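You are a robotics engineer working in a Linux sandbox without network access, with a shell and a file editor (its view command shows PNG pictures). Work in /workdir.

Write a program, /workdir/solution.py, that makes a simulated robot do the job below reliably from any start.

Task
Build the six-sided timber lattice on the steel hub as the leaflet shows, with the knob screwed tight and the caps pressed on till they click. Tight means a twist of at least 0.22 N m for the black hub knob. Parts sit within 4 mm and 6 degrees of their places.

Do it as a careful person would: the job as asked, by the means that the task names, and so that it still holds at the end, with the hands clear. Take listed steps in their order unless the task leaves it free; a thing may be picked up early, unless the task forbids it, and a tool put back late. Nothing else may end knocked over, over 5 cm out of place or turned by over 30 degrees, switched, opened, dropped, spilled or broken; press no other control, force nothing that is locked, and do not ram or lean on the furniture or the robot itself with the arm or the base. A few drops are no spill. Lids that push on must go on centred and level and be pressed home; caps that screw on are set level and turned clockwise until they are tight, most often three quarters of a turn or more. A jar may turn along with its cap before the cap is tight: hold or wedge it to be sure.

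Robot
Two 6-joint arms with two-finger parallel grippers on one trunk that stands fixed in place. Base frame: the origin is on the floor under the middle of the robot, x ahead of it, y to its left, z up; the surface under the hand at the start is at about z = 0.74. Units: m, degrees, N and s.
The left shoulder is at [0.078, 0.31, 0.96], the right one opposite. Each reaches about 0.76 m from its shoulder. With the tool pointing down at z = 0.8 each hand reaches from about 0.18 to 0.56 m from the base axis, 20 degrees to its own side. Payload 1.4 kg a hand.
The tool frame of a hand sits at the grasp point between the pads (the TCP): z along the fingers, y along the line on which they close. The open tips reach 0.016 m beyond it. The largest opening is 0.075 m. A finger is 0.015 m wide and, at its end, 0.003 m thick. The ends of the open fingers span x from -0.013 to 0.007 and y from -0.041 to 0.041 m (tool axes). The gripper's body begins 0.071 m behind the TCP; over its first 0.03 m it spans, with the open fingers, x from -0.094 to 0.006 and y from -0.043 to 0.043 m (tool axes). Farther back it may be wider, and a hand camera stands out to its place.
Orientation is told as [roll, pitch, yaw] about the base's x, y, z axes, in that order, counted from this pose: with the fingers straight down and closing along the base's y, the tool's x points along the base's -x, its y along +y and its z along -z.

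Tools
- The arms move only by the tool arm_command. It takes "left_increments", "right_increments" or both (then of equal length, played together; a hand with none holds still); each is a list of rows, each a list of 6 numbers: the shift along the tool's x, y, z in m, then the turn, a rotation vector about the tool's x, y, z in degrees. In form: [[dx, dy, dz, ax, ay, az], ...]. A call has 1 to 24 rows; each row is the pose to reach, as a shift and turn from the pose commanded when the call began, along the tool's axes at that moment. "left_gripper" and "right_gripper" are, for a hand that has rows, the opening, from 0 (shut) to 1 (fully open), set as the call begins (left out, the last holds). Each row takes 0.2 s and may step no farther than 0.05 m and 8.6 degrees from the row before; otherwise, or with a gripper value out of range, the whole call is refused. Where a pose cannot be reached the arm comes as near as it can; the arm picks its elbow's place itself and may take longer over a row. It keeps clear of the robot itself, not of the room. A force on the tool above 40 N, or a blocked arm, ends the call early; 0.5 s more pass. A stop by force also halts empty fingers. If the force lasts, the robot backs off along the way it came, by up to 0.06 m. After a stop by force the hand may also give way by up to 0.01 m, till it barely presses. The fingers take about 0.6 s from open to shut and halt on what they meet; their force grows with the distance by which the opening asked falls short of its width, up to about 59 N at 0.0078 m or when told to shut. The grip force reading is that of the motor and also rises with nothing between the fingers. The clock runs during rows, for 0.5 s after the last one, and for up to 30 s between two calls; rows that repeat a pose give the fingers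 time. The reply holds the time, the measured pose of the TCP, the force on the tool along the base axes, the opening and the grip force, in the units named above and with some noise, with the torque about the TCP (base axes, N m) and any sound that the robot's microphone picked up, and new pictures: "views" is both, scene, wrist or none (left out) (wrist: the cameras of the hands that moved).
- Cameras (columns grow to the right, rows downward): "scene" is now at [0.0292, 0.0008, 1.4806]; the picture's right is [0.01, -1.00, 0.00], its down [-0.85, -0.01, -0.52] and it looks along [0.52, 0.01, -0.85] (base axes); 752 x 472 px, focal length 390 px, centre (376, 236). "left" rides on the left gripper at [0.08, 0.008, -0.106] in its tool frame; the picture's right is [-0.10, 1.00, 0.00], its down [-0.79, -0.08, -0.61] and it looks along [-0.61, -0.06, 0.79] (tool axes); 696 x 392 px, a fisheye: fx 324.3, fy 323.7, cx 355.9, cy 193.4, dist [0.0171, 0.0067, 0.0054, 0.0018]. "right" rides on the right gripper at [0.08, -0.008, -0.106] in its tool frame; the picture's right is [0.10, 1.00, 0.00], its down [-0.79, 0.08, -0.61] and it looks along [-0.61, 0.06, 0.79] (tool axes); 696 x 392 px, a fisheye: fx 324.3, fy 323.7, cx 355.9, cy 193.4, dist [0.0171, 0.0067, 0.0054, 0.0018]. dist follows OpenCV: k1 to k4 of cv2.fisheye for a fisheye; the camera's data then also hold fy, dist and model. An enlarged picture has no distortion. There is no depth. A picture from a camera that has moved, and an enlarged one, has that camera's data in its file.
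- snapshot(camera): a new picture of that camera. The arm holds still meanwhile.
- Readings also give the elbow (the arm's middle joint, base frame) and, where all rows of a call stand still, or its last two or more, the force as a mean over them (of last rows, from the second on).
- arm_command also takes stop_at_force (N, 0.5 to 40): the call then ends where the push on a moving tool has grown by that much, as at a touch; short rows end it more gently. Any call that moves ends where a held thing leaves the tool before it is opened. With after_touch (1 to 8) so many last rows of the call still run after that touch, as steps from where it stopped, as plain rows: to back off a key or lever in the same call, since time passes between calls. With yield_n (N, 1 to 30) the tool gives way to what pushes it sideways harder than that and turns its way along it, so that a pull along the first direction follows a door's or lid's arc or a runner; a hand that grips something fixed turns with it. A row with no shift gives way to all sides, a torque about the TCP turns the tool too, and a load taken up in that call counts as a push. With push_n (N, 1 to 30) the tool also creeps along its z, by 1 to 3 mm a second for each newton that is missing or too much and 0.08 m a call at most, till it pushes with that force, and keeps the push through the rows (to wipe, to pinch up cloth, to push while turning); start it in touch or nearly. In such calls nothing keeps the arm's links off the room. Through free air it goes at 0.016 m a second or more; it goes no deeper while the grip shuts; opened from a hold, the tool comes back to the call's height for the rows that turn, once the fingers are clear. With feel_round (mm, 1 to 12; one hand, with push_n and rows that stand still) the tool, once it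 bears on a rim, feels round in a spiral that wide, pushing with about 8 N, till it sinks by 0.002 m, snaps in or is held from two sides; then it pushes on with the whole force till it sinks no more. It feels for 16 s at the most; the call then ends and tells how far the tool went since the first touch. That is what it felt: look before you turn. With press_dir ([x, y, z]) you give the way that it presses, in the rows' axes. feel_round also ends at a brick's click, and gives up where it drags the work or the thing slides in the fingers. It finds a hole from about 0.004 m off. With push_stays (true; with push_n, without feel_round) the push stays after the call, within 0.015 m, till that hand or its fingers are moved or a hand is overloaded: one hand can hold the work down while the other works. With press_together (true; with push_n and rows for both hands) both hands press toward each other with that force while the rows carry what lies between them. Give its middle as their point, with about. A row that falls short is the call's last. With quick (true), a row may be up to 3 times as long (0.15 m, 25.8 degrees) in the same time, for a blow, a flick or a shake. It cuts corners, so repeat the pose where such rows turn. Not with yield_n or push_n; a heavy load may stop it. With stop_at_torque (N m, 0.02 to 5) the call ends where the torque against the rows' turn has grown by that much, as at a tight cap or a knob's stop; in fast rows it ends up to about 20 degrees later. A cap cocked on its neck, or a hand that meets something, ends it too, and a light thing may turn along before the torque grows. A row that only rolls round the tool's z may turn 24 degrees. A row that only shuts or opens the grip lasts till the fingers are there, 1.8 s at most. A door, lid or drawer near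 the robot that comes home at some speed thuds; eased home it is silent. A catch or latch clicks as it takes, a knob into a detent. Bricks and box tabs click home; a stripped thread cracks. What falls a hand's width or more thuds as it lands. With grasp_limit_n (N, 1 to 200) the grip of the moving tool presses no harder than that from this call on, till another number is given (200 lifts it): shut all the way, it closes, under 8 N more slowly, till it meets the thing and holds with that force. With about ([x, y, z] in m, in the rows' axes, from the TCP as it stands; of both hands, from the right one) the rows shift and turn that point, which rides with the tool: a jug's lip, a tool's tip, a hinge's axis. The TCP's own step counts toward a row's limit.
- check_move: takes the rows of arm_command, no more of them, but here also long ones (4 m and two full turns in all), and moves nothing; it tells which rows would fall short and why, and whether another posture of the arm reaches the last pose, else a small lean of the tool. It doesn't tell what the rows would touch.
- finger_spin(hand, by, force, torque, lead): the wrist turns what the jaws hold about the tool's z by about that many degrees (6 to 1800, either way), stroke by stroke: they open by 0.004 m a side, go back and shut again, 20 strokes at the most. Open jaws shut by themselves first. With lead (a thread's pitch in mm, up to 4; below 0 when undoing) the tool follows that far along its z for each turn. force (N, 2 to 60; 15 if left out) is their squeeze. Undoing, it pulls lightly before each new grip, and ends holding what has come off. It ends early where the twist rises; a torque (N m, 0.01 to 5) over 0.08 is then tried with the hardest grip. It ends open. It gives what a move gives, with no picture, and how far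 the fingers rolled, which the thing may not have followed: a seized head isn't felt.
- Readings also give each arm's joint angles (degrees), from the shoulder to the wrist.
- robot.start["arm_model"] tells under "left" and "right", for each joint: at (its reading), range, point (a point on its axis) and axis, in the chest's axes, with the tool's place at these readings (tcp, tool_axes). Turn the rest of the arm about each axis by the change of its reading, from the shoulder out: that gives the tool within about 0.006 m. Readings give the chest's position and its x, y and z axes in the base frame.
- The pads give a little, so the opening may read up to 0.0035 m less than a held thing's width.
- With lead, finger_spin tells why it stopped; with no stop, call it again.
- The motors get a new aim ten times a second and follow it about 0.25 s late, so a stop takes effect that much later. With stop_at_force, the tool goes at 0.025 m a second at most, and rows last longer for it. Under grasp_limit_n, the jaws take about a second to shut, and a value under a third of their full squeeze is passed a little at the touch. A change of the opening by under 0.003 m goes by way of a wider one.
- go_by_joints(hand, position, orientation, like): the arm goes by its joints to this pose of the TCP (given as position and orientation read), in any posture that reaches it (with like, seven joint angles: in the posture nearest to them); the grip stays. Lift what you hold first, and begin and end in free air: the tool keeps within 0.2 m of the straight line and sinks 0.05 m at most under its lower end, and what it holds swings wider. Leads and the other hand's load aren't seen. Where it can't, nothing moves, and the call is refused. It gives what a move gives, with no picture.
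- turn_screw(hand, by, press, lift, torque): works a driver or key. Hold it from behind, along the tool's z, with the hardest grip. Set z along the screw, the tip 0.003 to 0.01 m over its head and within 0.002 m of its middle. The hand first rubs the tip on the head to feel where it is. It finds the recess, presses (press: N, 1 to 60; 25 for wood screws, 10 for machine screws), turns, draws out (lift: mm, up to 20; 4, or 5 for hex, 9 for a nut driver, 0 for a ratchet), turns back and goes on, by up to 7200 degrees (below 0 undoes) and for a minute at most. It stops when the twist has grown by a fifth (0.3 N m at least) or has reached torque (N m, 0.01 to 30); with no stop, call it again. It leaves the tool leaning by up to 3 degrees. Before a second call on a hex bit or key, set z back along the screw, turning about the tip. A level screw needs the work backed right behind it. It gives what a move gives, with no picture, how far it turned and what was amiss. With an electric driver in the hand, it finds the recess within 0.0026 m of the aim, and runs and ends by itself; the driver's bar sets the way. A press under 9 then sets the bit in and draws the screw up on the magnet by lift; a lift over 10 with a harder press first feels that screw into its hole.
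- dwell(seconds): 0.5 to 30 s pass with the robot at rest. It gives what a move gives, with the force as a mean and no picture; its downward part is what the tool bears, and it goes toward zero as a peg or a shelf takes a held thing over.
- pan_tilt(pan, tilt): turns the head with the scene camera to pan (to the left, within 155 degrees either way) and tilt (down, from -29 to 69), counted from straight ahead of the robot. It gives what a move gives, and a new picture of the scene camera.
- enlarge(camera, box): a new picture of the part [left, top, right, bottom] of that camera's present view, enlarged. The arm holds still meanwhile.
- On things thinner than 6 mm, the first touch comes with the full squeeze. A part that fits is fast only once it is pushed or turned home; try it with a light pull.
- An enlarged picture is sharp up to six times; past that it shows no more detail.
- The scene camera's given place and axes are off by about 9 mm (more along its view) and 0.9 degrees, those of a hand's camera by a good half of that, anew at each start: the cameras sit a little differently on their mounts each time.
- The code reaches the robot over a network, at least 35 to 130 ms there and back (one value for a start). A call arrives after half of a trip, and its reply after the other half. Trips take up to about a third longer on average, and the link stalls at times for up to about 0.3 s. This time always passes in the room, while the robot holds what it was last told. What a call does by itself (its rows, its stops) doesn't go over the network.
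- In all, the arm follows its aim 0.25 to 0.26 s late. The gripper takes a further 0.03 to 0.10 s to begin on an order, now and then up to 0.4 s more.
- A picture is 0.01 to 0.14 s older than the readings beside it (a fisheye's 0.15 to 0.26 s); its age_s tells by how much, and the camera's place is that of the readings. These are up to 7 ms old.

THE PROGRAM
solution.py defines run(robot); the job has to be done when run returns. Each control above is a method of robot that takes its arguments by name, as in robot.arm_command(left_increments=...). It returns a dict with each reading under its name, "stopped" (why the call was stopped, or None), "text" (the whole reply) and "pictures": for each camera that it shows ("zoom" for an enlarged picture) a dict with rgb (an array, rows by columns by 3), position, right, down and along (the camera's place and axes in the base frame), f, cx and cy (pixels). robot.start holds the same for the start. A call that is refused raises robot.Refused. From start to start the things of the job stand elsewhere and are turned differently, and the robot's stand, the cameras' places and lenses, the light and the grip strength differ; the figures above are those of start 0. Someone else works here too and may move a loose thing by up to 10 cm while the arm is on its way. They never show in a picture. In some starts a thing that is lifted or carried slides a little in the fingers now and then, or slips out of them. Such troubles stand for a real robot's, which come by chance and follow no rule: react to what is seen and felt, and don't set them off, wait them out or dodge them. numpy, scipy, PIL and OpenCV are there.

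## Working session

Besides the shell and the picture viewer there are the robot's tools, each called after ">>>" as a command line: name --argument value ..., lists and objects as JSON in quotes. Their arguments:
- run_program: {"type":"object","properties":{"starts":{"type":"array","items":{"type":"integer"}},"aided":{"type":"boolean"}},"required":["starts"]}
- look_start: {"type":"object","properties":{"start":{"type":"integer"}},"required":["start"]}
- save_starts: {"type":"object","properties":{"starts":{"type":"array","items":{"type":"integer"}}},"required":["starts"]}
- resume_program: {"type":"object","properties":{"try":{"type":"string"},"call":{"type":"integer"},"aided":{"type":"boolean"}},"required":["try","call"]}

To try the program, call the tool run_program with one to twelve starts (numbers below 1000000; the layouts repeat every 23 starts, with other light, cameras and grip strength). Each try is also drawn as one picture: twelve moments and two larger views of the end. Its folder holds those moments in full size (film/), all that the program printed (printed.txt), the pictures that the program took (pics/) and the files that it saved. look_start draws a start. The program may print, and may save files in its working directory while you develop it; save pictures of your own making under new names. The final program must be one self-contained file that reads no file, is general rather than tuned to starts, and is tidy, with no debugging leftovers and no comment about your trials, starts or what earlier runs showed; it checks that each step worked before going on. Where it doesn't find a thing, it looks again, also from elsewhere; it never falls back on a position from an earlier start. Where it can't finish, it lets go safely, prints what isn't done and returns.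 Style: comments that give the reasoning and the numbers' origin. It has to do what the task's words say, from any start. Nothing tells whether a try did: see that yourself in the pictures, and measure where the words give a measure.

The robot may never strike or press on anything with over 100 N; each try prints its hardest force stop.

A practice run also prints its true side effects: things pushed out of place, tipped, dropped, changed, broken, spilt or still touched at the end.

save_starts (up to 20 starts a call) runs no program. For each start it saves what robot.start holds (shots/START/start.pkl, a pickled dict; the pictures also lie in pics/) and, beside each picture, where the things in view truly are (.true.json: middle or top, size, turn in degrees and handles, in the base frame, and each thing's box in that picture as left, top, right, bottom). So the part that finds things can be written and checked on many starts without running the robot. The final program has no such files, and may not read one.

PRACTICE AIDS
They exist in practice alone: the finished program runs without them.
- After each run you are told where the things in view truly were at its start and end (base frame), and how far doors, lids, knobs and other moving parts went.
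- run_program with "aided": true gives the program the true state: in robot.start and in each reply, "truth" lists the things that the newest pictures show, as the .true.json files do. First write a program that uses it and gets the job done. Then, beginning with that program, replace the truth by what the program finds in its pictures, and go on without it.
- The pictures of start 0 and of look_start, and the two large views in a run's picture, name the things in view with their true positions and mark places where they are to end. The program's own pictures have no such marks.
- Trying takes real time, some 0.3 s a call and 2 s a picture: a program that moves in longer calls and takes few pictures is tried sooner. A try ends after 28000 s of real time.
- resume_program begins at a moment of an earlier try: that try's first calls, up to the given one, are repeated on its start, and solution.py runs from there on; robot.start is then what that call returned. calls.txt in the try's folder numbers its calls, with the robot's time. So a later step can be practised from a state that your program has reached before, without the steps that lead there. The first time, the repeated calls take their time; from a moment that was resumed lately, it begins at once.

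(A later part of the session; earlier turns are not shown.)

```bash
cd /workdir; cat dev/ed.py; cat dev/st.py; cat src/a70_room.py src/a60_bench.py; cat dev/harness.py
```

```text
def sub(f,a,b):
    f='/workdir/'+f;s=open(f).read();assert s.count(a)==1,(f,a[:60],s.count(a));open(f,'w').write(s.replace(a,b))
def cut(f,a,b,new):
    f='/workdir/'+f;s=open(f).read();assert s.count(a)==1,(f,a,s.count(a));i=s.index(a);j=s.index(b,i+1) if b else len(s);open(f,'w').write(s[:i]+new+s[j:])
from lib import *
__name__='lib'
for _f in sorted(glob.glob('/workdir/src/b*.py'))+['/workdir/dev/harness.py']: exec(compile(open(_f).read(),_f,'exec'))
import lib
lib.__dict__.update({k:v for k,v in globals().items() if k not in lib.__dict__ and not k.startswith('__')})
class FakeRobot: start=start(0)
_G['robot']=FakeRobot()

PLATE = block_shape(-0.2, 0.165, 0.44, 0.6, 0.87)   # on which the arms stand, as check_move shows it


class Room:
    """What a hand can bump into."""

    FAR = 30 * MM   # larger gaps aren't told apart

    def __init__(self, bench, arms, things):
        self.bench, self.feet = bench, [arm.linkage.base[:2] for arm in arms]
        self.things = {thing: (thing.kind.shape, thing.pose) for thing in things}

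    def furniture_gaps(self, points):
        x, y, z = points.T
        depth, between_ends = self.bench.behind_leaflet(points[:, :2])
        # The leaflet is 0.27 m high and leans back by 30 degrees or more; 8 mm are for its fit.
        leaflet = np.max([-between_ends, (z - TABLE) * np.sin(28 * DEG) - depth * np.cos(28 * DEG), z - TABLE - 0.27], 0)
        # The robot keeps off its own plate by its readings, up to 15 mm from the truth, so that gap counts a third.
        plate = PLATE.gap(points) / 3
        # The arms' feet, and whatever stands beside the bench.
        feet = [np.maximum(norm(points[:, :2] - foot) - 0.06, z - 1.04) for foot in self.feet]
        sides = self.bench.corners()[:, 1]
        beside = np.maximum(np.minimum(y - sides.min(), sides.max() - y) + 0.1, z - 0.92)
        return np.min([leaflet - 8 * MM, plate, beside, *feet], 0)

    def part_gaps(self, points, ignore=()):
        gaps = np.full(len(points), self.FAR)
        low = np.flatnonzero(points[:, 2] < TABLE + 0.11)
        for thing, (shape, place) in self.things.items():
            if thing not in ignore:
                near = low[norm(points[low] - apply(place, shape.middle)) < shape.radius + self.FAR]
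                gaps[near] = np.minimum(gaps[near], shape.gap(apply(inverse(place), points[near])))
        return gaps

    def hand_gaps(self, arm, tools, openings, ignore=()):
        """The least gap round the hand, for each of these poses."""
        points = apply(tools, HAND_POINTS[:, :3])
        points += (np.asarray(openings).reshape(-1, 1) * HAND_POINTS[:, 3])[..., None] * tools[:, None, :3, 1]
        listed = points.reshape(-1, 3)
        gaps = np.minimum(self.furniture_gaps(listed), self.part_gaps(listed, ignore)).reshape(len(tools), -1)
        # The fingertips are meant to come near the bench.
        heights = points[..., 2] - TABLE
        gaps = np.minimum(gaps, heights + 10 * MM * ((HAND_POINTS[:, 2] > -5 * MM) & (heights > 0)))
        # A degree of error in the hand's turn shows more, the farther back a point lies.
        gaps -= 0.02 * norm(HAND_POINTS[:, :3] - FINGER_TIP * UP)
        # The forearm, 0.1 m thick, runs from the wrist toward the shoulder.
        wrist = apply(tools, [arm.linkage.wrist])
        forearm = wrist + np.array([0, 0.08, 0.16, 0.24])[:, None] * unit(arm.linkage.base - wrist) * (1, 1, 0)
        depth, between_ends = self.bench.behind_leaflet(forearm[..., :2])
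        leaflet = np.maximum(-between_ends, (forearm[..., 2] - TABLE) / 2 - depth * np.cos(30 * DEG))
        return np.minimum(gaps.min(1), leaflet.min(1) - 0.05)

    def load_gaps(self, kind, places, ignore=()):
        """The least gap round a part, apart from the bench under it, for each of these poses."""
        points = apply(places, kind.shape.points).reshape(-1, 3)
        return np.minimum(self.furniture_gaps(points), self.part_gaps(points, ignore)).reshape(len(places), -1).min(1)

    def gaps(self, arm, tools, opening):
        """The least gap round the hand and what it holds, for each of these poses."""
        gaps = self.hand_gaps(arm, tools, opening, [arm.held])
        if not arm.held:
            return gaps
        places, kind = tools @ arm.held.local, arm.held.kind
        return np.min([gaps, self.load_gaps(kind, places, [arm.held]), apply(places, kind.shape.points)[..., 2].min(1) - TABLE], 0)

# ----------------------------------------------------------------------------
# The bench and the leaflet that stands on it
# ----------------------------------------------------------------------------

class Bench:
    """The bench's corners and the leaflet's foot. They are kept as pixels of the head's camera,
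    so that they follow what is learnt about that camera later on."""

    CELL = 4 * MM

    def __init__(self, picture, camera):
        self.picture, self.camera = picture, camera
        xs, ys = np.arange(0.05, 1.2, self.CELL), np.arange(-1, 1, self.CELL)
        cells = np.transpose(grid(xs, ys, [TABLE]))
        pixels = self.pixels(cells)
        blue, pale, dark = (picture.sample(picture.tones[name], pixels.reshape(len(xs), -1, 2)) > 0.5
                            for name in ("bench", "lath", "spoke"))
        # A row of parts may cut the blue in two, so their colours join it up.
        joined = ndimage.binary_closing(blue | pale | dark, np.ones((3, 3)))
        blue &= self.largest(joined & picture.inside(pixels).reshape(blue.shape), 7)
        corners = cv2.boxPoints(cv2.minAreaRect(cells[blue.ravel(), :2].astype(np.float32)))
        self.corner_pixels = self.pixels(np.c_[corners, np.full(4, TABLE)])
        # The leaflet is the only thing on the bench that is more than 12 cm across. It leans
        # back, so its nearest edge in the picture is its foot.
        sheet = self.largest(~blue & (self.inside(cells[:, :2]) > 0).reshape(blue.shape), 31)
        self.foot_pixels = None
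        if sheet.any():
            columns = np.flatnonzero(sheet.any(0))
            x, y = xs[sheet.argmax(0)[columns]], ys[columns]
            near = x < np.median(x) + 0.03
            for tolerance in (15 * MM, 8 * MM, 8 * MM):
                line = np.polyfit(y[near], x[near], 1)
                near = abs(np.polyval(line, y) - x) < tolerance
            ends = y[near][[0, -1]]
            self.foot_pixels = self.pixels(np.c_[np.polyval(line, ends), ends, np.full(2, TABLE)])

    @staticmethod
    def largest(mask, width):
        """The largest patch of the mask that is at least so many cells wide."""
        labels, _ = ndimage.label(cv2.morphologyEx(mask.astype(np.uint8), cv2.MORPH_OPEN, np.ones((width, width)),
                                                   borderValue=0))
        return labels == 1 + np.argmax(np.bincount(labels.ravel(), minlength=2)[1:])

    def eye(self):
        return self.picture.pose @ stepped(self.camera.belief.x[self.camera.index])

    def pixels(self, points):
        return self.picture.project(apply(inverse(self.eye()), points))

    def corners(self):
        return self.picture.ground(self.eye(), self.corner_pixels)[:, :2]

    def inside(self, points):
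        """How far these points (x, y) are inside the bench's edges."""
        corners = self.corners()
        middles = (corners + np.roll(corners, 1, 0)) / 2
        inward = unit(corners.mean(0) - middles)
        return (points @ inward.T - (middles * inward).sum(1)).min(-1)

    def behind_leaflet(self, points):
        """How far these points (x, y) are behind the leaflet's foot, and how far between its ends."""
        if self.foot_pixels is None:
            return np.full((2,) + points.shape[:-1], -1.0)
        ends = self.picture.ground(self.eye(), self.foot_pixels)[:, :2]
        along, offsets = unit(ends[1] - ends[0]), points - ends.mean(0)
        return offsets @ (along[1], -along[0]), norm(ends[1] - ends[0]) / 2 - abs(offsets @ along)

    def in_view(self, points, camera):
        """Whether a part may be seen at these points: the leaflet's drawings of parts don't count."""
        depth, between_ends = self.behind_leaflet(points)
        eye = camera[:2, 3]
        at_foot = points + (eye - points) * (np.maximum(depth, 0) / (depth - self.behind_leaflet(eye)[0]))[:, None]
        # Rising toward the camera, the sheet covers a wedge that widens a little faster than the rays do.
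        covered = (depth > 0) & (np.maximum(between_ends, self.behind_leaflet(at_foot)[1]) > 0)
        return (self.inside(points) > 0) & ~covered

# ---- development harness
import pickle,time,sys,os,traceback,io
np.set_printoptions(precision=1,suppress=True,linewidth=200,floatmode='fixed')
class _P(pickle.Pickler):
    def persistent_id(s,o):
        if isinstance(o,Kind): return ('kind',(list(KINDS)+FINGERS+list(ROLLED)).index(o))
        if isinstance(o,type) and o.__name__ in globals() and globals()[o.__name__] is o and o.__module__ in('<run_path>','__main__','lib','builtins_') : return ('cls',o.__name__)
        if o is _G.get('robot'): return ('robot',0)
        if getattr(o,'__name__','')=='call' and hasattr(o,'__self__'): return ('call',0)
        if isinstance(o,Sight): return ('none',0)
class _U(pickle.Unpickler):
    def persistent_load(s,p):
        return {'kind':lambda:(list(KINDS)+FINGERS+list(ROLLED))[p[1]],'cls':lambda:globals()[p[1]],'robot':lambda:_G.get('robot'),'call':lambda:None,'none':lambda:None}[p[0]]()
_G={'robot':object(),'n':0,'pics':0,'err':[]}
def dump(job,name):
    p=job.bench.picture;keep=p.colour,p.hues,p.tones;p.colour=p.hues=p.tones=None
    def red(o): return (object.__new__,(type(o),),o.__dict__)
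    class PP(_P):
        def reducer_override(s,o):
            if not isinstance(o,type) and globals().get(type(o).__name__) is type(o) and hasattr(o,'__dict__'): return (np.ndarray.__new__.__self__ and __import__('copyreg')._reconstructor,(type(o),object,None),o.__dict__)
            return NotImplemented
    with open(name,'wb') as f: PP(f).dump(job)
    p.colour,p.hues,p.tones=keep
def load(name):
    job=_U(open(name,'rb')).load()
    for a in job.arms: a.call=job.call
    if not hasattr(job,'plate'): job.plate=Frame(job.belief,np.eye(4));job.clicks=0
    if not hasattr(job,'random'):
        job.random=np.random.default_rng(0)
        for c,n,h in [(job.head,'scene',job.head_hues)]+[(a.camera,a.name,a.bench) for a in job.arms]: c.__class__=Camera;c.name=n;c.hues=h
        for p in job.parts: p.strayed=False
        for q in job.seats: q.tolerance=np.clip(q.travel/4,2.5*MM,5*MM)
    return job
LOG=open('log.txt','w') if os.path.basename(os.getcwd())!='dev' else sys.stdout
def say(*a): print('[%d]'%_G['n'],*a,file=LOG,flush=True)
def mmdeg(T): return step_of(T)/spread(1,1)
_call=Workshop.call
def call(self,name,**kw):
    r=_call(self,name,**kw);_G['n']+=1;_G['t']=r.get('time',_G.get('t'))
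    if 'truth' in r: _G['truth']=r['truth']
    if _G['n']==_G.get('halt'): raise Halt
    ex=[l for l in r['text'].split('\n') if not l.startswith(('time','left_','right_','chest','head pan')) and 'joints allow' not in l]
    if _G.get('v') and name!='enlarge':
        for h in ('left','right'):
            if h+'_increments' in kw or kw.get('hand')==h: say('    .',h[0],len(kw.get(h+'_increments',[])),'op %.1f ff %.0f'%(r[h+'_opening']*1e3,r[h+'_finger_force']),'F',r[h+'_wrist_force'],'M',r[h+'_torque'],'pos',np.array(r[h+'_position'])*1e3,'t',r['time'])
    if _G.get('tw') is not None and name=='arm_command': _G['tw'].append(r[_G['twh']+'_torque'][2])
    if ex and name!='enlarge': say('  >',name,' | '.join(ex)[:400])
    return r
Workshop.call=call
_follow=Arm.follow
def follow(self,readings,wait=2,free=True,**kw):
    q0=self.linkage.angles(self.reading);r=_follow(self,readings,wait,free,**kw)
    _G['err'].append((self.name,free,wait,len(readings),self.load,q0,self.linkage.angles(readings[-1]),self.linkage.angles(self.reading),(self.reading-readings[-1])[:3,3],self.linkage.angles(readings[max(-3,-len(readings))])))
    return r
Arm.follow=follow
def shot(job,sight,good,tag,things=None):
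    im=np.ascontiguousarray(sight.picture.colour[...,::-1]).astype(np.uint8);im=(255*(im/255.)**.7).astype(np.uint8)
    for t,o in sight.outlines(list(sight.visible(job.known() if job else things)),sight.camera.belief.x).items():
        for p in o.pixel[::2]: cv2.circle(im,tuple(int(a) for a in np.round(p*16)),10,(0,255,0) if t in good else (0,0,255),-1,cv2.LINE_AA,4)
    cv2.putText(im,'%d %s'%(_G['n'],tag),(5,20),0,.6,(0,255,255),2);cv2.imwrite('s%04d%s.jpg'%(_G['n'],'' if job else 'i'),im)
_see=Workshop.see
def see(self,arm,reply=None,*a,**kw):
    h=arm.held;l0=h.local if h else None;T0=arm.pose;hub0=self.hub.pose;t0=time.process_time()
    good=_see(self,arm,reply,*a,**kw);shot(self,self.sight,good,arm.name)
    rel=lambda T,H:inverse(H)@T
    say('  see',' '.join('%s%d'%(t.kind.name[0].upper() if t is h else t.kind.name[0],o.quality*100) for t,o in good.items()),'| arm',(arm.pose-T0)[:3,3]*1e3,'hub',(self.hub.pose-hub0)[:2,3]*1e3,*(('held',mmdeg(inverse(l0)@h.local)) if h else ()),'%.1fs'%(time.process_time()-t0))
    return good
Workshop.see=see
def safe(f,*a,**k):
    try: f and f(*a,**k)
    except (Halt,Setback): raise
    except Exception: say('HOOKERR',traceback.format_exc()[-300:])
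def hook(cls,name,before=None,after=None):
    old=getattr(cls,name)
    def new(self,*a,**k):
        safe(before,self,*a,**k)
        r=old(self,*a,**k)
        safe(after,self,r,*a,**k)
        return r
    setattr(cls,name,new)
def kname(p): return p.kind.name+('' if p.kind.upright is p.kind else '~%d'%p.kind.upright.lies.index(p.kind))
def tell(self,move,what=''):
    p=move.part
    say('MOVE',move.action,kname(p),self.parts.index(p),move.arm.name,'seat %d'%move.seat.number if move.seat else 'to %s'%(move.place[:2,3]*1e3),*(('push',move.push[0].kind.name,move.push[0].pose[:2,3]*1e3,'->',move.push[3][:2,3]*1e3) if move.push else ()),'from',p.pose[:3,3]*1e3,'lean %.0f'%(lean_of(p.pose)/DEG),'tilt %.0f'%(np.arccos(np.clip(-(p.pose@move.grasp)[2,2],-1,1))/DEG),'at',move.grasp[:3,3]*1e3,'w %.0f cost %.1f t %s'%(move.width*1e3,move.cost,_G['t']))
def off(self,tag,move): say(' ',tag,'off',mmdeg(inverse(self.seat_pose(move))@move.part.pose),'F',move.arm.force,'op %.1f'%(move.arm.opening*1e3))
hook(Fitter,'approach',tell)
hook(Fitter,'line_up',None,lambda s,r,m:off(s,'lined',m))
hook(Fitter,'slide_on',None,lambda s,r,m:off(s,'slid',m))
hook(Fitter,'release',None,lambda s,r,m:off(s,'after',m))
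hook(Arm,'press',None,lambda s,r,tool,force,stir=0,**k:say('  press',force,stir,'dz %.1f'%((s.pose-tool)[2,3]*1e3),'F',s.force))
hook(Fitter,'turn_knob',lambda s,m:_G.update(tw=[],twh=m.arm.name,tk=(inverse(s.hub.pose)@m.part.pose)),
     lambda s,r,m:(say('  knob z %.1f stroke %.0f twist %.2f'%(_G['tk'][2,3]*1e3,s.stroke(m,heading(_G['tk']),_G['tk'][2,3])/DEG,r),np.round(np.array(_G['tw'])*100).astype(int),'F',m.arm.force,'hub',mmdeg(s.hub.pose)[[0,1,5]]),_G.update(tw=None)))
def skews(s): return np.array([wrap(heading(q.part.local)-heading(q.local))/DEG for q in s.seats if q.kind is SPOKE and q.part])
hook(Job,'look_round',None,lambda s,r:say('ROUND step',s.due(),'missing',[(s.parts.index(p),p.kind.name) for p in s.missing()],'hub',mmdeg(s.hub.pose)[[0,1,5]],'skews',skews(s)))
hook(Job,'step',lambda s:dump(s,'state_%d.pkl'%_G['n']))
hook(Job,'recover',lambda s:(dump(s,'state_%d.pkl'%_G['n']),say('RECOVER',s.move.part.kind.name,'held',bool(s.move.arm.held),'op %.1f'%(s.move.arm.opening*1e3),'at',s.move.part.pose[:3,3]*1e3)))
hook(Workshop,'lose',lambda s,p:say('  lose',p.kind.name,s.parts.index(p),p.pose[:3,3]*1e3))
hook(Sight,'identify',None,lambda s,r,p,place:_G['n']>26 and _ident(s,r,p,place))
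def _ident(s,r,p,place):
    say('  identify',s.camera.name,kname(p),r,place[:3,3]*1e3,*((mmdeg(p.pose),) if r else ()))
    s.things=s.things+[p]*r;shot(None,s,[p],'id',s.things)
_si=Setback.__init__
Setback.__init__=lambda s,*a:(_si(s,*a),say('SETBACK',*a))[0]
def begin(robot,state=None):
    _G['robot']=robot
    if not state: return Job(robot)
    job=load(state);_G['n']=int(state.split('_')[-1][:-4])
    robot.start.setdefault('pictures',{}).update(pickle.load(open('/workdir/shots/0/start.pkl','rb'))['pictures']);_G['t']=0
    return job
class Halt(Exception): pass
def whole(job):
    try:
        try: job.build()
        finally: dump(job,'state_%d.pkl'%_G['n']);job.leave()
    except Halt: pass
    except Exception: say(traceback.format_exc());print(traceback.format_exc()[-200:])
    import resource
    print('calls',_G['n'],'t',_G.get('t'),'cpu %.0f'%time.process_time(),'MB',resource.getrusage(0).ru_maxrss//1024,'seated',len(job.lattice())-1,'skews',skews(job),job.faults()[:3])
    for q in job.seats:
        if q.part: say('END',q.kind.name,q.number,mmdeg(inverse(q.local)@q.part.local),q.part.pose[:3,3]*1e3)
```

```bash
cd /workdir; cat src/a90_arm.py; cat src/b10_eyes.py
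```

```text
# ----------------------------------------------------------------------------
# Moving an arm
# ----------------------------------------------------------------------------

class Setback(Exception):
    """A step didn't work; the program has to look round and plan anew."""


class Unreachable(Setback):
    """The arm can't go that way."""


def line(a, b, step):
    """The poses after a on the straight way to b, at most step (m) apart, or a like turn."""
    way = step_of(inverse(a) @ b)
    count = int(np.ceil(max(norm(way[:3]), 0.25 * norm(way[3:]), 1e-9) / step))
    return [between(a, b, (k + 1) / count) for k in range(count)]


class Arm(Hand):
    """A soft joint only moves once its command is ahead of it by what its friction takes. So
    each joint's command leads by that much while it moves, and by the bend that a load causes."""

    SLACK = np.array([0.22, 0.38, 0.3, 0.33, 0.4, 0.35]) * DEG
    STIFFNESS = np.array([80, 80, 80, 10, 10, 10])   # N m for each radian

    def __init__(self, call, belief, start, name):
        super().__init__(belief, start, name)
        self.call = call
        self.command = self.reading   # rows count from the pose last commanded, which isn't told
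        self.held, self.calibrated = None, False

    def aim(self, reading, lead=0.0, push=0.0):
        """The command that holds the tool at a reading, pushing down with that force."""
        joints = self.linkage.angles(reading)
        jacobian = self.linkage.forward(joints)[1]
        # With its command more than some 13 cm ahead, the robot takes the arm for blocked.
        push = min(push, 0.125 / norm(jacobian[:3] @ (jacobian[2] / self.STIFFNESS)))
        lead = lead + jacobian[2] * (9.81 * self.load - push) / self.STIFFNESS
        return self.linkage.forward(self.linkage.within(joints + lead))[0]

    def play(self, commands, opening=None, **options):
        """Send these commanded poses, in as many rows and calls as the robot's limits ask for."""
        poses = [self.command]
        for command in commands:
            way = step_of(inverse(poses[-1]) @ command)
            count = int(max(norm(way[:3]) / 0.047, norm(way[3:]) / (8 * DEG))) + 1
            poses += [between(poses[-1], command, (k + 1) / count) for k in range(count)]
        if opening is not None:
            options[self.name + "_gripper"] = float(np.clip(opening / FULL_OPENING, 0, 1))
        views = options.pop("views", "none")
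        for first in range(1, len(poses), 24):
            chunk = poses[first:first + 24]
            rows = [(step_of(inverse(self.command) @ T) / spread(1000, 1)).tolist() for T in chunk]
            reply = self.call("arm_command", **{self.name + "_increments": rows}, **options,
                              views=views if first + 24 >= len(poses) else "none")
            self.command = chunk[-1]
            if reply["stopped"] or "out of reach" in reply["text"]:
                self.command = self.aim(self.reading)
                if reply["stopped"]:
                    raise Setback(f"the {self.name} arm was stopped: {reply['stopped']}")
                raise Unreachable(f"the {self.name} arm fell short")
        return reply

    def leading(self, readings, push=0.0):
        """The commands that take the tool through these readings."""
        at, sides, commands = self.linkage.angles(self.reading), np.zeros(6), []
        for reading, joints in zip(readings, self.linkage.solve(np.array(readings))[0]):
            if abs(joints - self.linkage.within(joints)).max() > 8 * DEG:
                raise Unreachable(f"a joint of the {self.name} arm is at its end")
            moving = abs(joints - at) > 0.04 * DEG
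            sides, at = np.where(moving, np.sign(joints - at), sides), np.where(moving, joints, at)
            commands.append(self.aim(reading, sides * self.SLACK, push))
        return commands

    def follow(self, readings, wait=2, free=True, **options):
        """Go through these readings, wait there for so many rows, and ease off."""
        commands = self.leading(readings)
        reply = self.play(commands + commands[-1:] * wait + [self.aim(readings[-1])], **options)
        if free:   # then what the tool is off by is partly an error of the command as counted here
            self.command = between(self.command, self.aim(self.reading), 0.4)
        return reply

    def go(self, *tools, step=12 * MM, **options):
        """Go straight through these true poses, all of them near."""
        readings = [self.reading]
        for tool in tools:
            readings += readings[-1:] + line(readings[-1], self.reading_for(tool), step)
        return self.follow(readings[2:], **options)

    def press(self, tool, force, stir=0.0, **options):
        """Bear down toward this pose with that force, stirring in a circle of that radius."""
        reading = self.reading_for(tool)
        commands = [self.aim(reading, push=force * part) for part in np.linspace(0, 1, 3 + int(force / 5))[1:]]
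        for angle in np.arange(16) * 45 * DEG if stir else ():
            commands.append(shift(*apply(spin(angle), min(1, 0.4 + angle / 8) * stir * X)) @ self.aim(reading, push=force))
        return self.play(commands + [self.aim(reading, push=force)] * 2, **options)

    def relax(self, **options):
        """Stay where the tool is, without pushing."""
        return self.play(line(self.command, self.aim(self.reading), 0.02) + [self.aim(self.reading)], **options)

    def off(self, tool):
        """How far the tool is from a pose, with turns counted at 7 cm from it."""
        way = step_of(inverse(tool) @ self.pose)
        return np.hypot(norm(way[:3]), 0.07 * norm(way[3:]))

    def settle(self, tool, tolerance, tries):
        for _ in range(tries):
            if self.off(tool) > tolerance:
                self.go(tool, wait=1)
        return self.off(tool)

    def grip(self, opening, **options):
        return self.play([self.command] * 3, opening, **options)

    def raised(self, tool, height, inward=0.0):
        """The tool raised by that much, and drawn in as far as asked or as its reach demands."""
        toward = (self.linkage.base - tool[:3, 3]) * (1, 1, 0)
        steps = np.clip(norm(toward) - 0.3, 0, inward) + np.arange(40) * 5 * MM
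        tools = shift(*np.outer(steps, unit(toward)).T) @ shift(z=height) @ tool
        room = self.reach(tools)[1] / DEG
        # A degree of room, up to 10, is worth a centimetre; the first three are a must.
        return tools[np.argmax(np.minimum(room, 10) + 10 * np.minimum(room, 3) - 100 * steps)]

    def swing(self, stations):
        """Readings on the way by the joints through these readings, slowing down at each."""
        joints, readings = self.linkage.within(self.linkage.solve(np.array(stations))[0]), []
        for a, b, first, last in zip(stations, stations[1:], joints, joints[1:]):
            length = max(norm(b[:3, 3] - a[:3, 3]) / 0.028, abs(last - first).max() / (4.5 * DEG))
            if length > 0.02:
                count = int(length) + 2
                parts = 0.5 - 0.5 * np.cos(np.pi * np.arange(1, count) / count)
                readings += [self.linkage.forward(first + part * (last - first))[0] for part in parts] + [b]
        return readings or stations[-1:]

    def travel(self, tool, room, opening=None, **options):
        """Go to a pose in free air by the lowest way that keeps 2 cm from everything."""
        start, best = self.pose, (np.inf, None, 0)
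        width = max(self.opening, opening or 0)
        for lift, inward in sorted(itertools.product((-1, 0, 0.03, 0.06, 0.1, 0.16), (0, 0.1, 0.2)), key=sum):
            top = max(start[2, 3], tool[2, 3]) + lift
            corners = [self.raised(end, max(top - end[2, 3], 0), inward) for end in (start, tool)]
            readings = self.swing([self.reading, *map(self.reading_for, corners + [tool])])
            tools = np.array([start] + [self.model(self.linkage.angles(T), T, self.belief.x)[0] for T in readings])
            gaps = room.gaps(self, tools, width)
            # Near the ends, no more room can be asked for than they have themselves.
            wanted = np.min([gaps[end] + 0.25 * norm(tools[:, :3, 3] - tools[end, :3, 3]) for end in (0, -1)], 0)
            lack = (np.minimum(wanted, 20 * MM) - gaps).max()
            if lack < best[0]:
                best = lack, readings, gaps.min() - min(gaps[0], 0)
            if lack < 2 * MM:
                break
        if best[2] < -1 * MM:
            raise Unreachable(f"the {self.name} hand has no clear way")
        return self.follow(best[1], opening=opening, **options)

# ----------------------------------------------------------------------------
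# Keeping track of the parts
# ----------------------------------------------------------------------------

class Workshop:
    """The robot and the parts, and the ways to look at them."""

    def __init__(self, robot):
        self.robot, self.belief = robot, Belief()
        self.head = Camera("scene", self.belief, np.eye(4), None, spread(np.array([7, 7, 11]), 0.7))
        self.plate = Frame(self.belief, np.eye(4))
        self.parts = [Part(self.belief, kind) for kind in KINDS for _ in range(kind.count)]
        self.hub, self.seats = self.parts[0], make_seats()
        self.arms = [Arm(self.call, self.belief, robot.start, name) for name in ("left", "right")]
        self.bench, self.random = None, np.random.default_rng(0)
        self.sight = None   # the newest picture of a hand's camera
        self.clicks = 0     # the caps heard to snap on, less those heard to pop off
        self.tight = False  # whether the knob is

    def call(self, name, **arguments):
        try:
            reply = getattr(self.robot, name)(**arguments)
        except self.robot.Refused as refusal:
            raise Setback(f"{name} was refused: {refusal}") from refusal
        if "left_position" in reply:
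            for arm in self.arms:
                arm.read(reply)
        for text in reply["text"].splitlines():
            if text.startswith("heard"):
                self.clicks += text.count("snap") - text.count("pop")
        return reply

    def known(self):
        return [part for part in self.parts if part.known]

    def lattice(self):
        return [self.hub] + [seat.part for seat in self.seats if seat.part]

    def room(self):
        return Room(self.bench, self.arms, self.known())

    def missing(self):
        return [part for part in self.parts if not part.known]

    def screens(self):
        fingers = {finger: finger.kind.shape for arm in self.arms for finger in arm.fingers}
        return {self.plate: PLATE} | {arm: PALM for arm in self.arms} | fingers

    def view(self, camera, data):
        picture = Picture(data)
        if camera is self.head:
            camera.anchor = picture.pose
        camera.hues = picture.bench_hues(picture.pose, camera.hues)
        picture.classify(camera.hues)
        return Sight(picture, camera, self.known(), self.screens())

    def enlarged(self, camera, box):
        return self.view(camera, self.call("enlarge", camera=camera.name, box=[int(edge) for edge in box])["pictures"]["zoom"])

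    def zoom(self, sight, points):
        """The same view, enlarged round these points if that shows them much better."""
        size = np.array([sight.picture.width, sight.picture.height])
        pixels = sight.picture.project(apply(inverse(sight.camera.pose), points))
        share = max(1 / 6, (1.5 * np.ptp(pixels, axis=0) / size).max())   # past six times, there is no more detail
        if share > 0.6:
            sight.things = self.known()
            return sight
        half = np.ceil(size * share / 2)
        middle = np.clip(np.rint((pixels.min(0) + pixels.max(0)) / 2), half, size - half)
        return self.enlarged(sight.camera, (*(middle - half), *(middle + half)))

    def park(self, arm):
        """Beside the shoulder, the arm is out of the head's view and of the other arm's way."""
        tool = flat(0.12, arm.side * 0.58, arm.side * 60 * DEG, 1.0) @ pose(FINGERS_DOWN)
        if arm.off(tool) < 0.08:
            return
        try:
            if self.bench:
                arm.travel(tool, self.room(), wait=0)
            else:
                arm.follow(arm.swing([arm.reading, arm.raised(arm.reading, max(1 - arm.reading[2, 3], 0)), tool]), wait=0)
        except Unreachable:
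            # The robot finds a way by itself, but that may sag by 5 cm, so it has to begin high up.
            with contextlib.suppress(Unreachable):
                arm.go(arm.raised(arm.pose, max(TABLE + 0.2 - arm.pose[2, 3], 0)), step=20 * MM)
            joints = np.zeros(7)
            joints[arm.linkage.used] = arm.linkage.angles(tool) / DEG
            self.call("go_by_joints", hand=arm.name, position=tool[:3, 3].tolist(), orientation=[0, 0, arm.side * 60],
                      like=joints.tolist())
            arm.command = arm.aim(arm.reading)

    def lose(self, part):
        """The part isn't where it was believed to be."""
        if part.seat:
            part.seat.part = None
        if part.parent:
            part.hand_over(None)
        part.known, part.strayed, part.seat, part.kind = False, True, None, part.kind.upright

    def check_lattice(self, wide):
        """Find the lattice anew, in case it has been moved, and see that no part has left it."""
        lattice = self.lattice()
        for moved in (False, True):
            if moved:
                wide.track(lattice, self.hub, [sliding(50, 20)], (len(lattice) + 1) // 2)
            close = self.zoom(wide, apply(self.hub.pose, circle_points(PIN_CIRCLE, SPOKE_HEIGHT)))
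            visible = list(close.visible(lattice))
            good = close.track(visible, self.hub, (sliding(1, 1), sliding(8, 5)), max(len(visible) // 2, 1))
            if good:
                for part in lattice[1:]:
                    if part not in good and close.lacks(part) and not (self.tight and part.seat.step <= 3):
                        self.lose(part)
                return
        if len(lattice) > 1:
            raise Setback("the lattice isn't seen")
        self.lose(self.hub)

    def pick_out(self, sight):
        """Look for the missing parts in a picture, and tell where their colours show although none fits.
        Only a hand's camera is near enough to make out a part that lies on top of others."""
        puzzles = []
        for height, kind in itertools.product([TABLE] + [TABLE + 0.026] * (sight.camera is not self.head), KINDS):
            missing = [part for part in self.missing() if part.kind is kind and (part.strayed or height == TABLE)]
            sight.things = self.known()
            places = sight.spot(kind, self.bench.in_view, len(missing) + 2, height) if missing else []
            pixels = [sight.picture.project(apply(inverse(sight.camera.pose), place[:3, 3])) for place in places]
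            for place, pixel in zip(places, pixels):
                if missing:
                    # Each fit tells more about the camera, and so about where a pixel lies.
                    place[:2, 3] = sight.picture.ground(sight.camera.pose, pixel, height)[:2]
                    if self.zoom(sight, apply(place, kind.shape.points)).identify(missing[0], place):
                        self.found(missing.pop(0))
                    else:
                        puzzles.append(place[:2, 3])
        return puzzles

    def found(self, part):
        """Tidy up what a fit has told about a part."""
        seat = next(seat for seat in self.seats if seat.kind is KNOB)
        if part.kind is KNOB and len(self.lattice()) == 7 and norm(part.pose[:2, 3] - self.hub.pose[:2, 3]) < 5 * MM:
            # Its thread may have taken, so it can't be treated as loose.
            part.hand_over(self.hub)
            seat.part, part.seat = part, seat
        elif part.pose[2, 3] != TABLE and not part.perched:
            part.lay_flat(sliding(3, 3))

    def survey(self):
        """Check all parts with the head's camera, and look for those whose places aren't known."""
        for arm in self.arms:
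            self.park(arm)
        wide = self.view(self.head, self.call("pan_tilt", pan=0, tilt=58)["pictures"]["scene"])
        self.bench = self.bench or Bench(wide.picture, self.head)
        if self.hub.known:
            self.check_lattice(wide)
        for part in self.known():
            if part not in self.lattice() and wide.lacks(part):
                self.lose(part)
        return self.pick_out(wide)

    def search(self, puzzles):
        """Look for what the head doesn't find with the hands' cameras: where it was last and where
        the head was puzzled, twice and each time from another side, then all over."""
        places = [part.pose[:2, 3] for part in self.missing() if part.strayed] + puzzles[:3]
        for x, y in 2 * places + [self.hub.pose[:2, 3]] * self.hub.known + [(0.5, 0.35), (0.55, 0.1), (0.55, -0.2), (0.5, -0.5)]:
            if self.missing():
                arm, other = self.arms[::1 if y > self.random.uniform(-0.12, 0.12) else -1]
                self.park(other)
                dx, dy = (x, y) - arm.linkage.base[:2]
                # Far places can only be seen with the hand pointing outward, near ones only with it turned in.
                yaws = np.arctan2(dy, dx) + self.random.uniform(-1, 1, 12) * np.linspace(50, 180, 12) * DEG
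                tools = flat(x, y, yaws, TABLE) @ shift(-0.05) @ pose(turn(-15 * DEG * Y) @ FINGERS_DOWN)
                tools = np.array([arm.raised(tool, 0.16) for tool in tools])
                fit = (arm.reach(tools)[1] > 3 * DEG) & (self.room().hand_gaps(arm, tools, FULL_OPENING) > 5 * MM)
                with contextlib.suppress(Unreachable):
                    self.see(arm, arm.travel(tools[fit.argmax()], self.room(), FULL_OPENING, wait=3, views="wrist"))
                    self.pick_out(self.sight)

    def calibrate(self, arm):
        """Learn where the camera sits from the fingers, and the arm's errors from the parts."""
        for y, z, yaw, tilt, opening in ((0.3, 0.93, 10, 0, 75), (0.14, 0.9, -65, 15, 30), (0.3, 0.88, 45, 25, 50)):
            tool = flat(0.38, arm.side * y, arm.side * yaw * DEG, z) @ pose(turn(-tilt * DEG * Y) @ FINGERS_DOWN)
            reply = arm.travel(tool, self.room(), opening * MM, wait=4, views="wrist")
            sight = self.view(arm.camera, reply["pictures"][arm.name])
            close = self.enlarged(arm.camera, (206, 110, 506, 380))
            Sight(close.picture, arm.camera, arm.fingers, {arm: PALM}).fit(arm.fingers)
            sight.fit(sight.visible(self.known()), 3)
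        arm.calibrated = True

    def see(self, arm, reply=None):
        """Bring what the hand's camera shows up to date, and tell which parts it has confirmed."""
        reply = reply or arm.play([arm.command], views="wrist")
        sight, good = self.view(arm.camera, reply["pictures"][arm.name]), {}
        if arm.held:
            slips = spread(0.2, 0.2), spread(np.array([4, 0.5, 4]), 5), spread(10, 15)
            good = sight.track([arm.held], arm.held, slips, level=False)
        visible = sight.visible([part for part in self.known() if part is not arm.held])
        nearest = sorted(visible, key=lambda part: norm(part.pose[:3, 3] - arm.pose[:3, 3]))
        lattice = [part for part in nearest if part in self.lattice()][:8]
        loose = [part for part in nearest if part not in self.lattice()][:10 - len(lattice)]
        for part in [self.hub] + loose:
            part.loosen(sliding(0.1, 0.1), level=True)
        good |= sight.fit(lattice + loose)
        clear = [part for part in lattice if visible[part].share > 0.5]
        if sum(part in good for part in clear) < len(clear) / 2:
            good |= sight.track(lattice, self.hub, (sliding(4, 3), sliding(15, 10)), (len(clear) + 1) // 2)
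        for part in loose:
            if part not in good and visible[part].share > 0.5:
                good |= sight.track([part], part, (sliding(4, 4), sliding(15, 15)))
        self.sight = sight
        return good

    def viewpoint(self, arm, tool, height, things):
        """A pose about that far above the tool's, from where the hand's camera shows these things best."""
        room, camera, best = self.room(), arm.camera.local, (-np.inf, None)
        picture = Picture(self.robot.start["pictures"][arm.name])
        picture.margin = 30   # the camera may point some 5 degrees off
        level = spin(heading(tool @ spin(90 * DEG)))
        others = [(part.kind.shape, part.pose) for part in self.known() if part is not arm.held]
        for x, y in itertools.product((0, -0.05, 0.05), repeat=2):
            view = arm.raised(shift(*apply(level, (x, y, 0))) @ tool, height)
            if arm.reach(view[None])[1][0] < 0:
                continue
            screens = [(PALM, view)] + [(part.kind.shape, view @ part.local) for part in [*arm.fingers, arm.held] if part]
            shares = [Outline(picture, view @ camera, thing.kind, thing.pose,
                              screens + [other for other in others if other[0] is not thing.kind.shape]).share
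                      for thing in things]
            merit = min(np.mean(shares), 0.75) - 3 * np.hypot(x, y)
            merit -= 200 * max(15 * MM - room.gaps(arm, view[None], arm.opening)[0], 0)
            best = max(best, (merit, view), key=lambda pair: pair[0])
        return arm.raised(tool, height) if best[1] is None else best[1]
```

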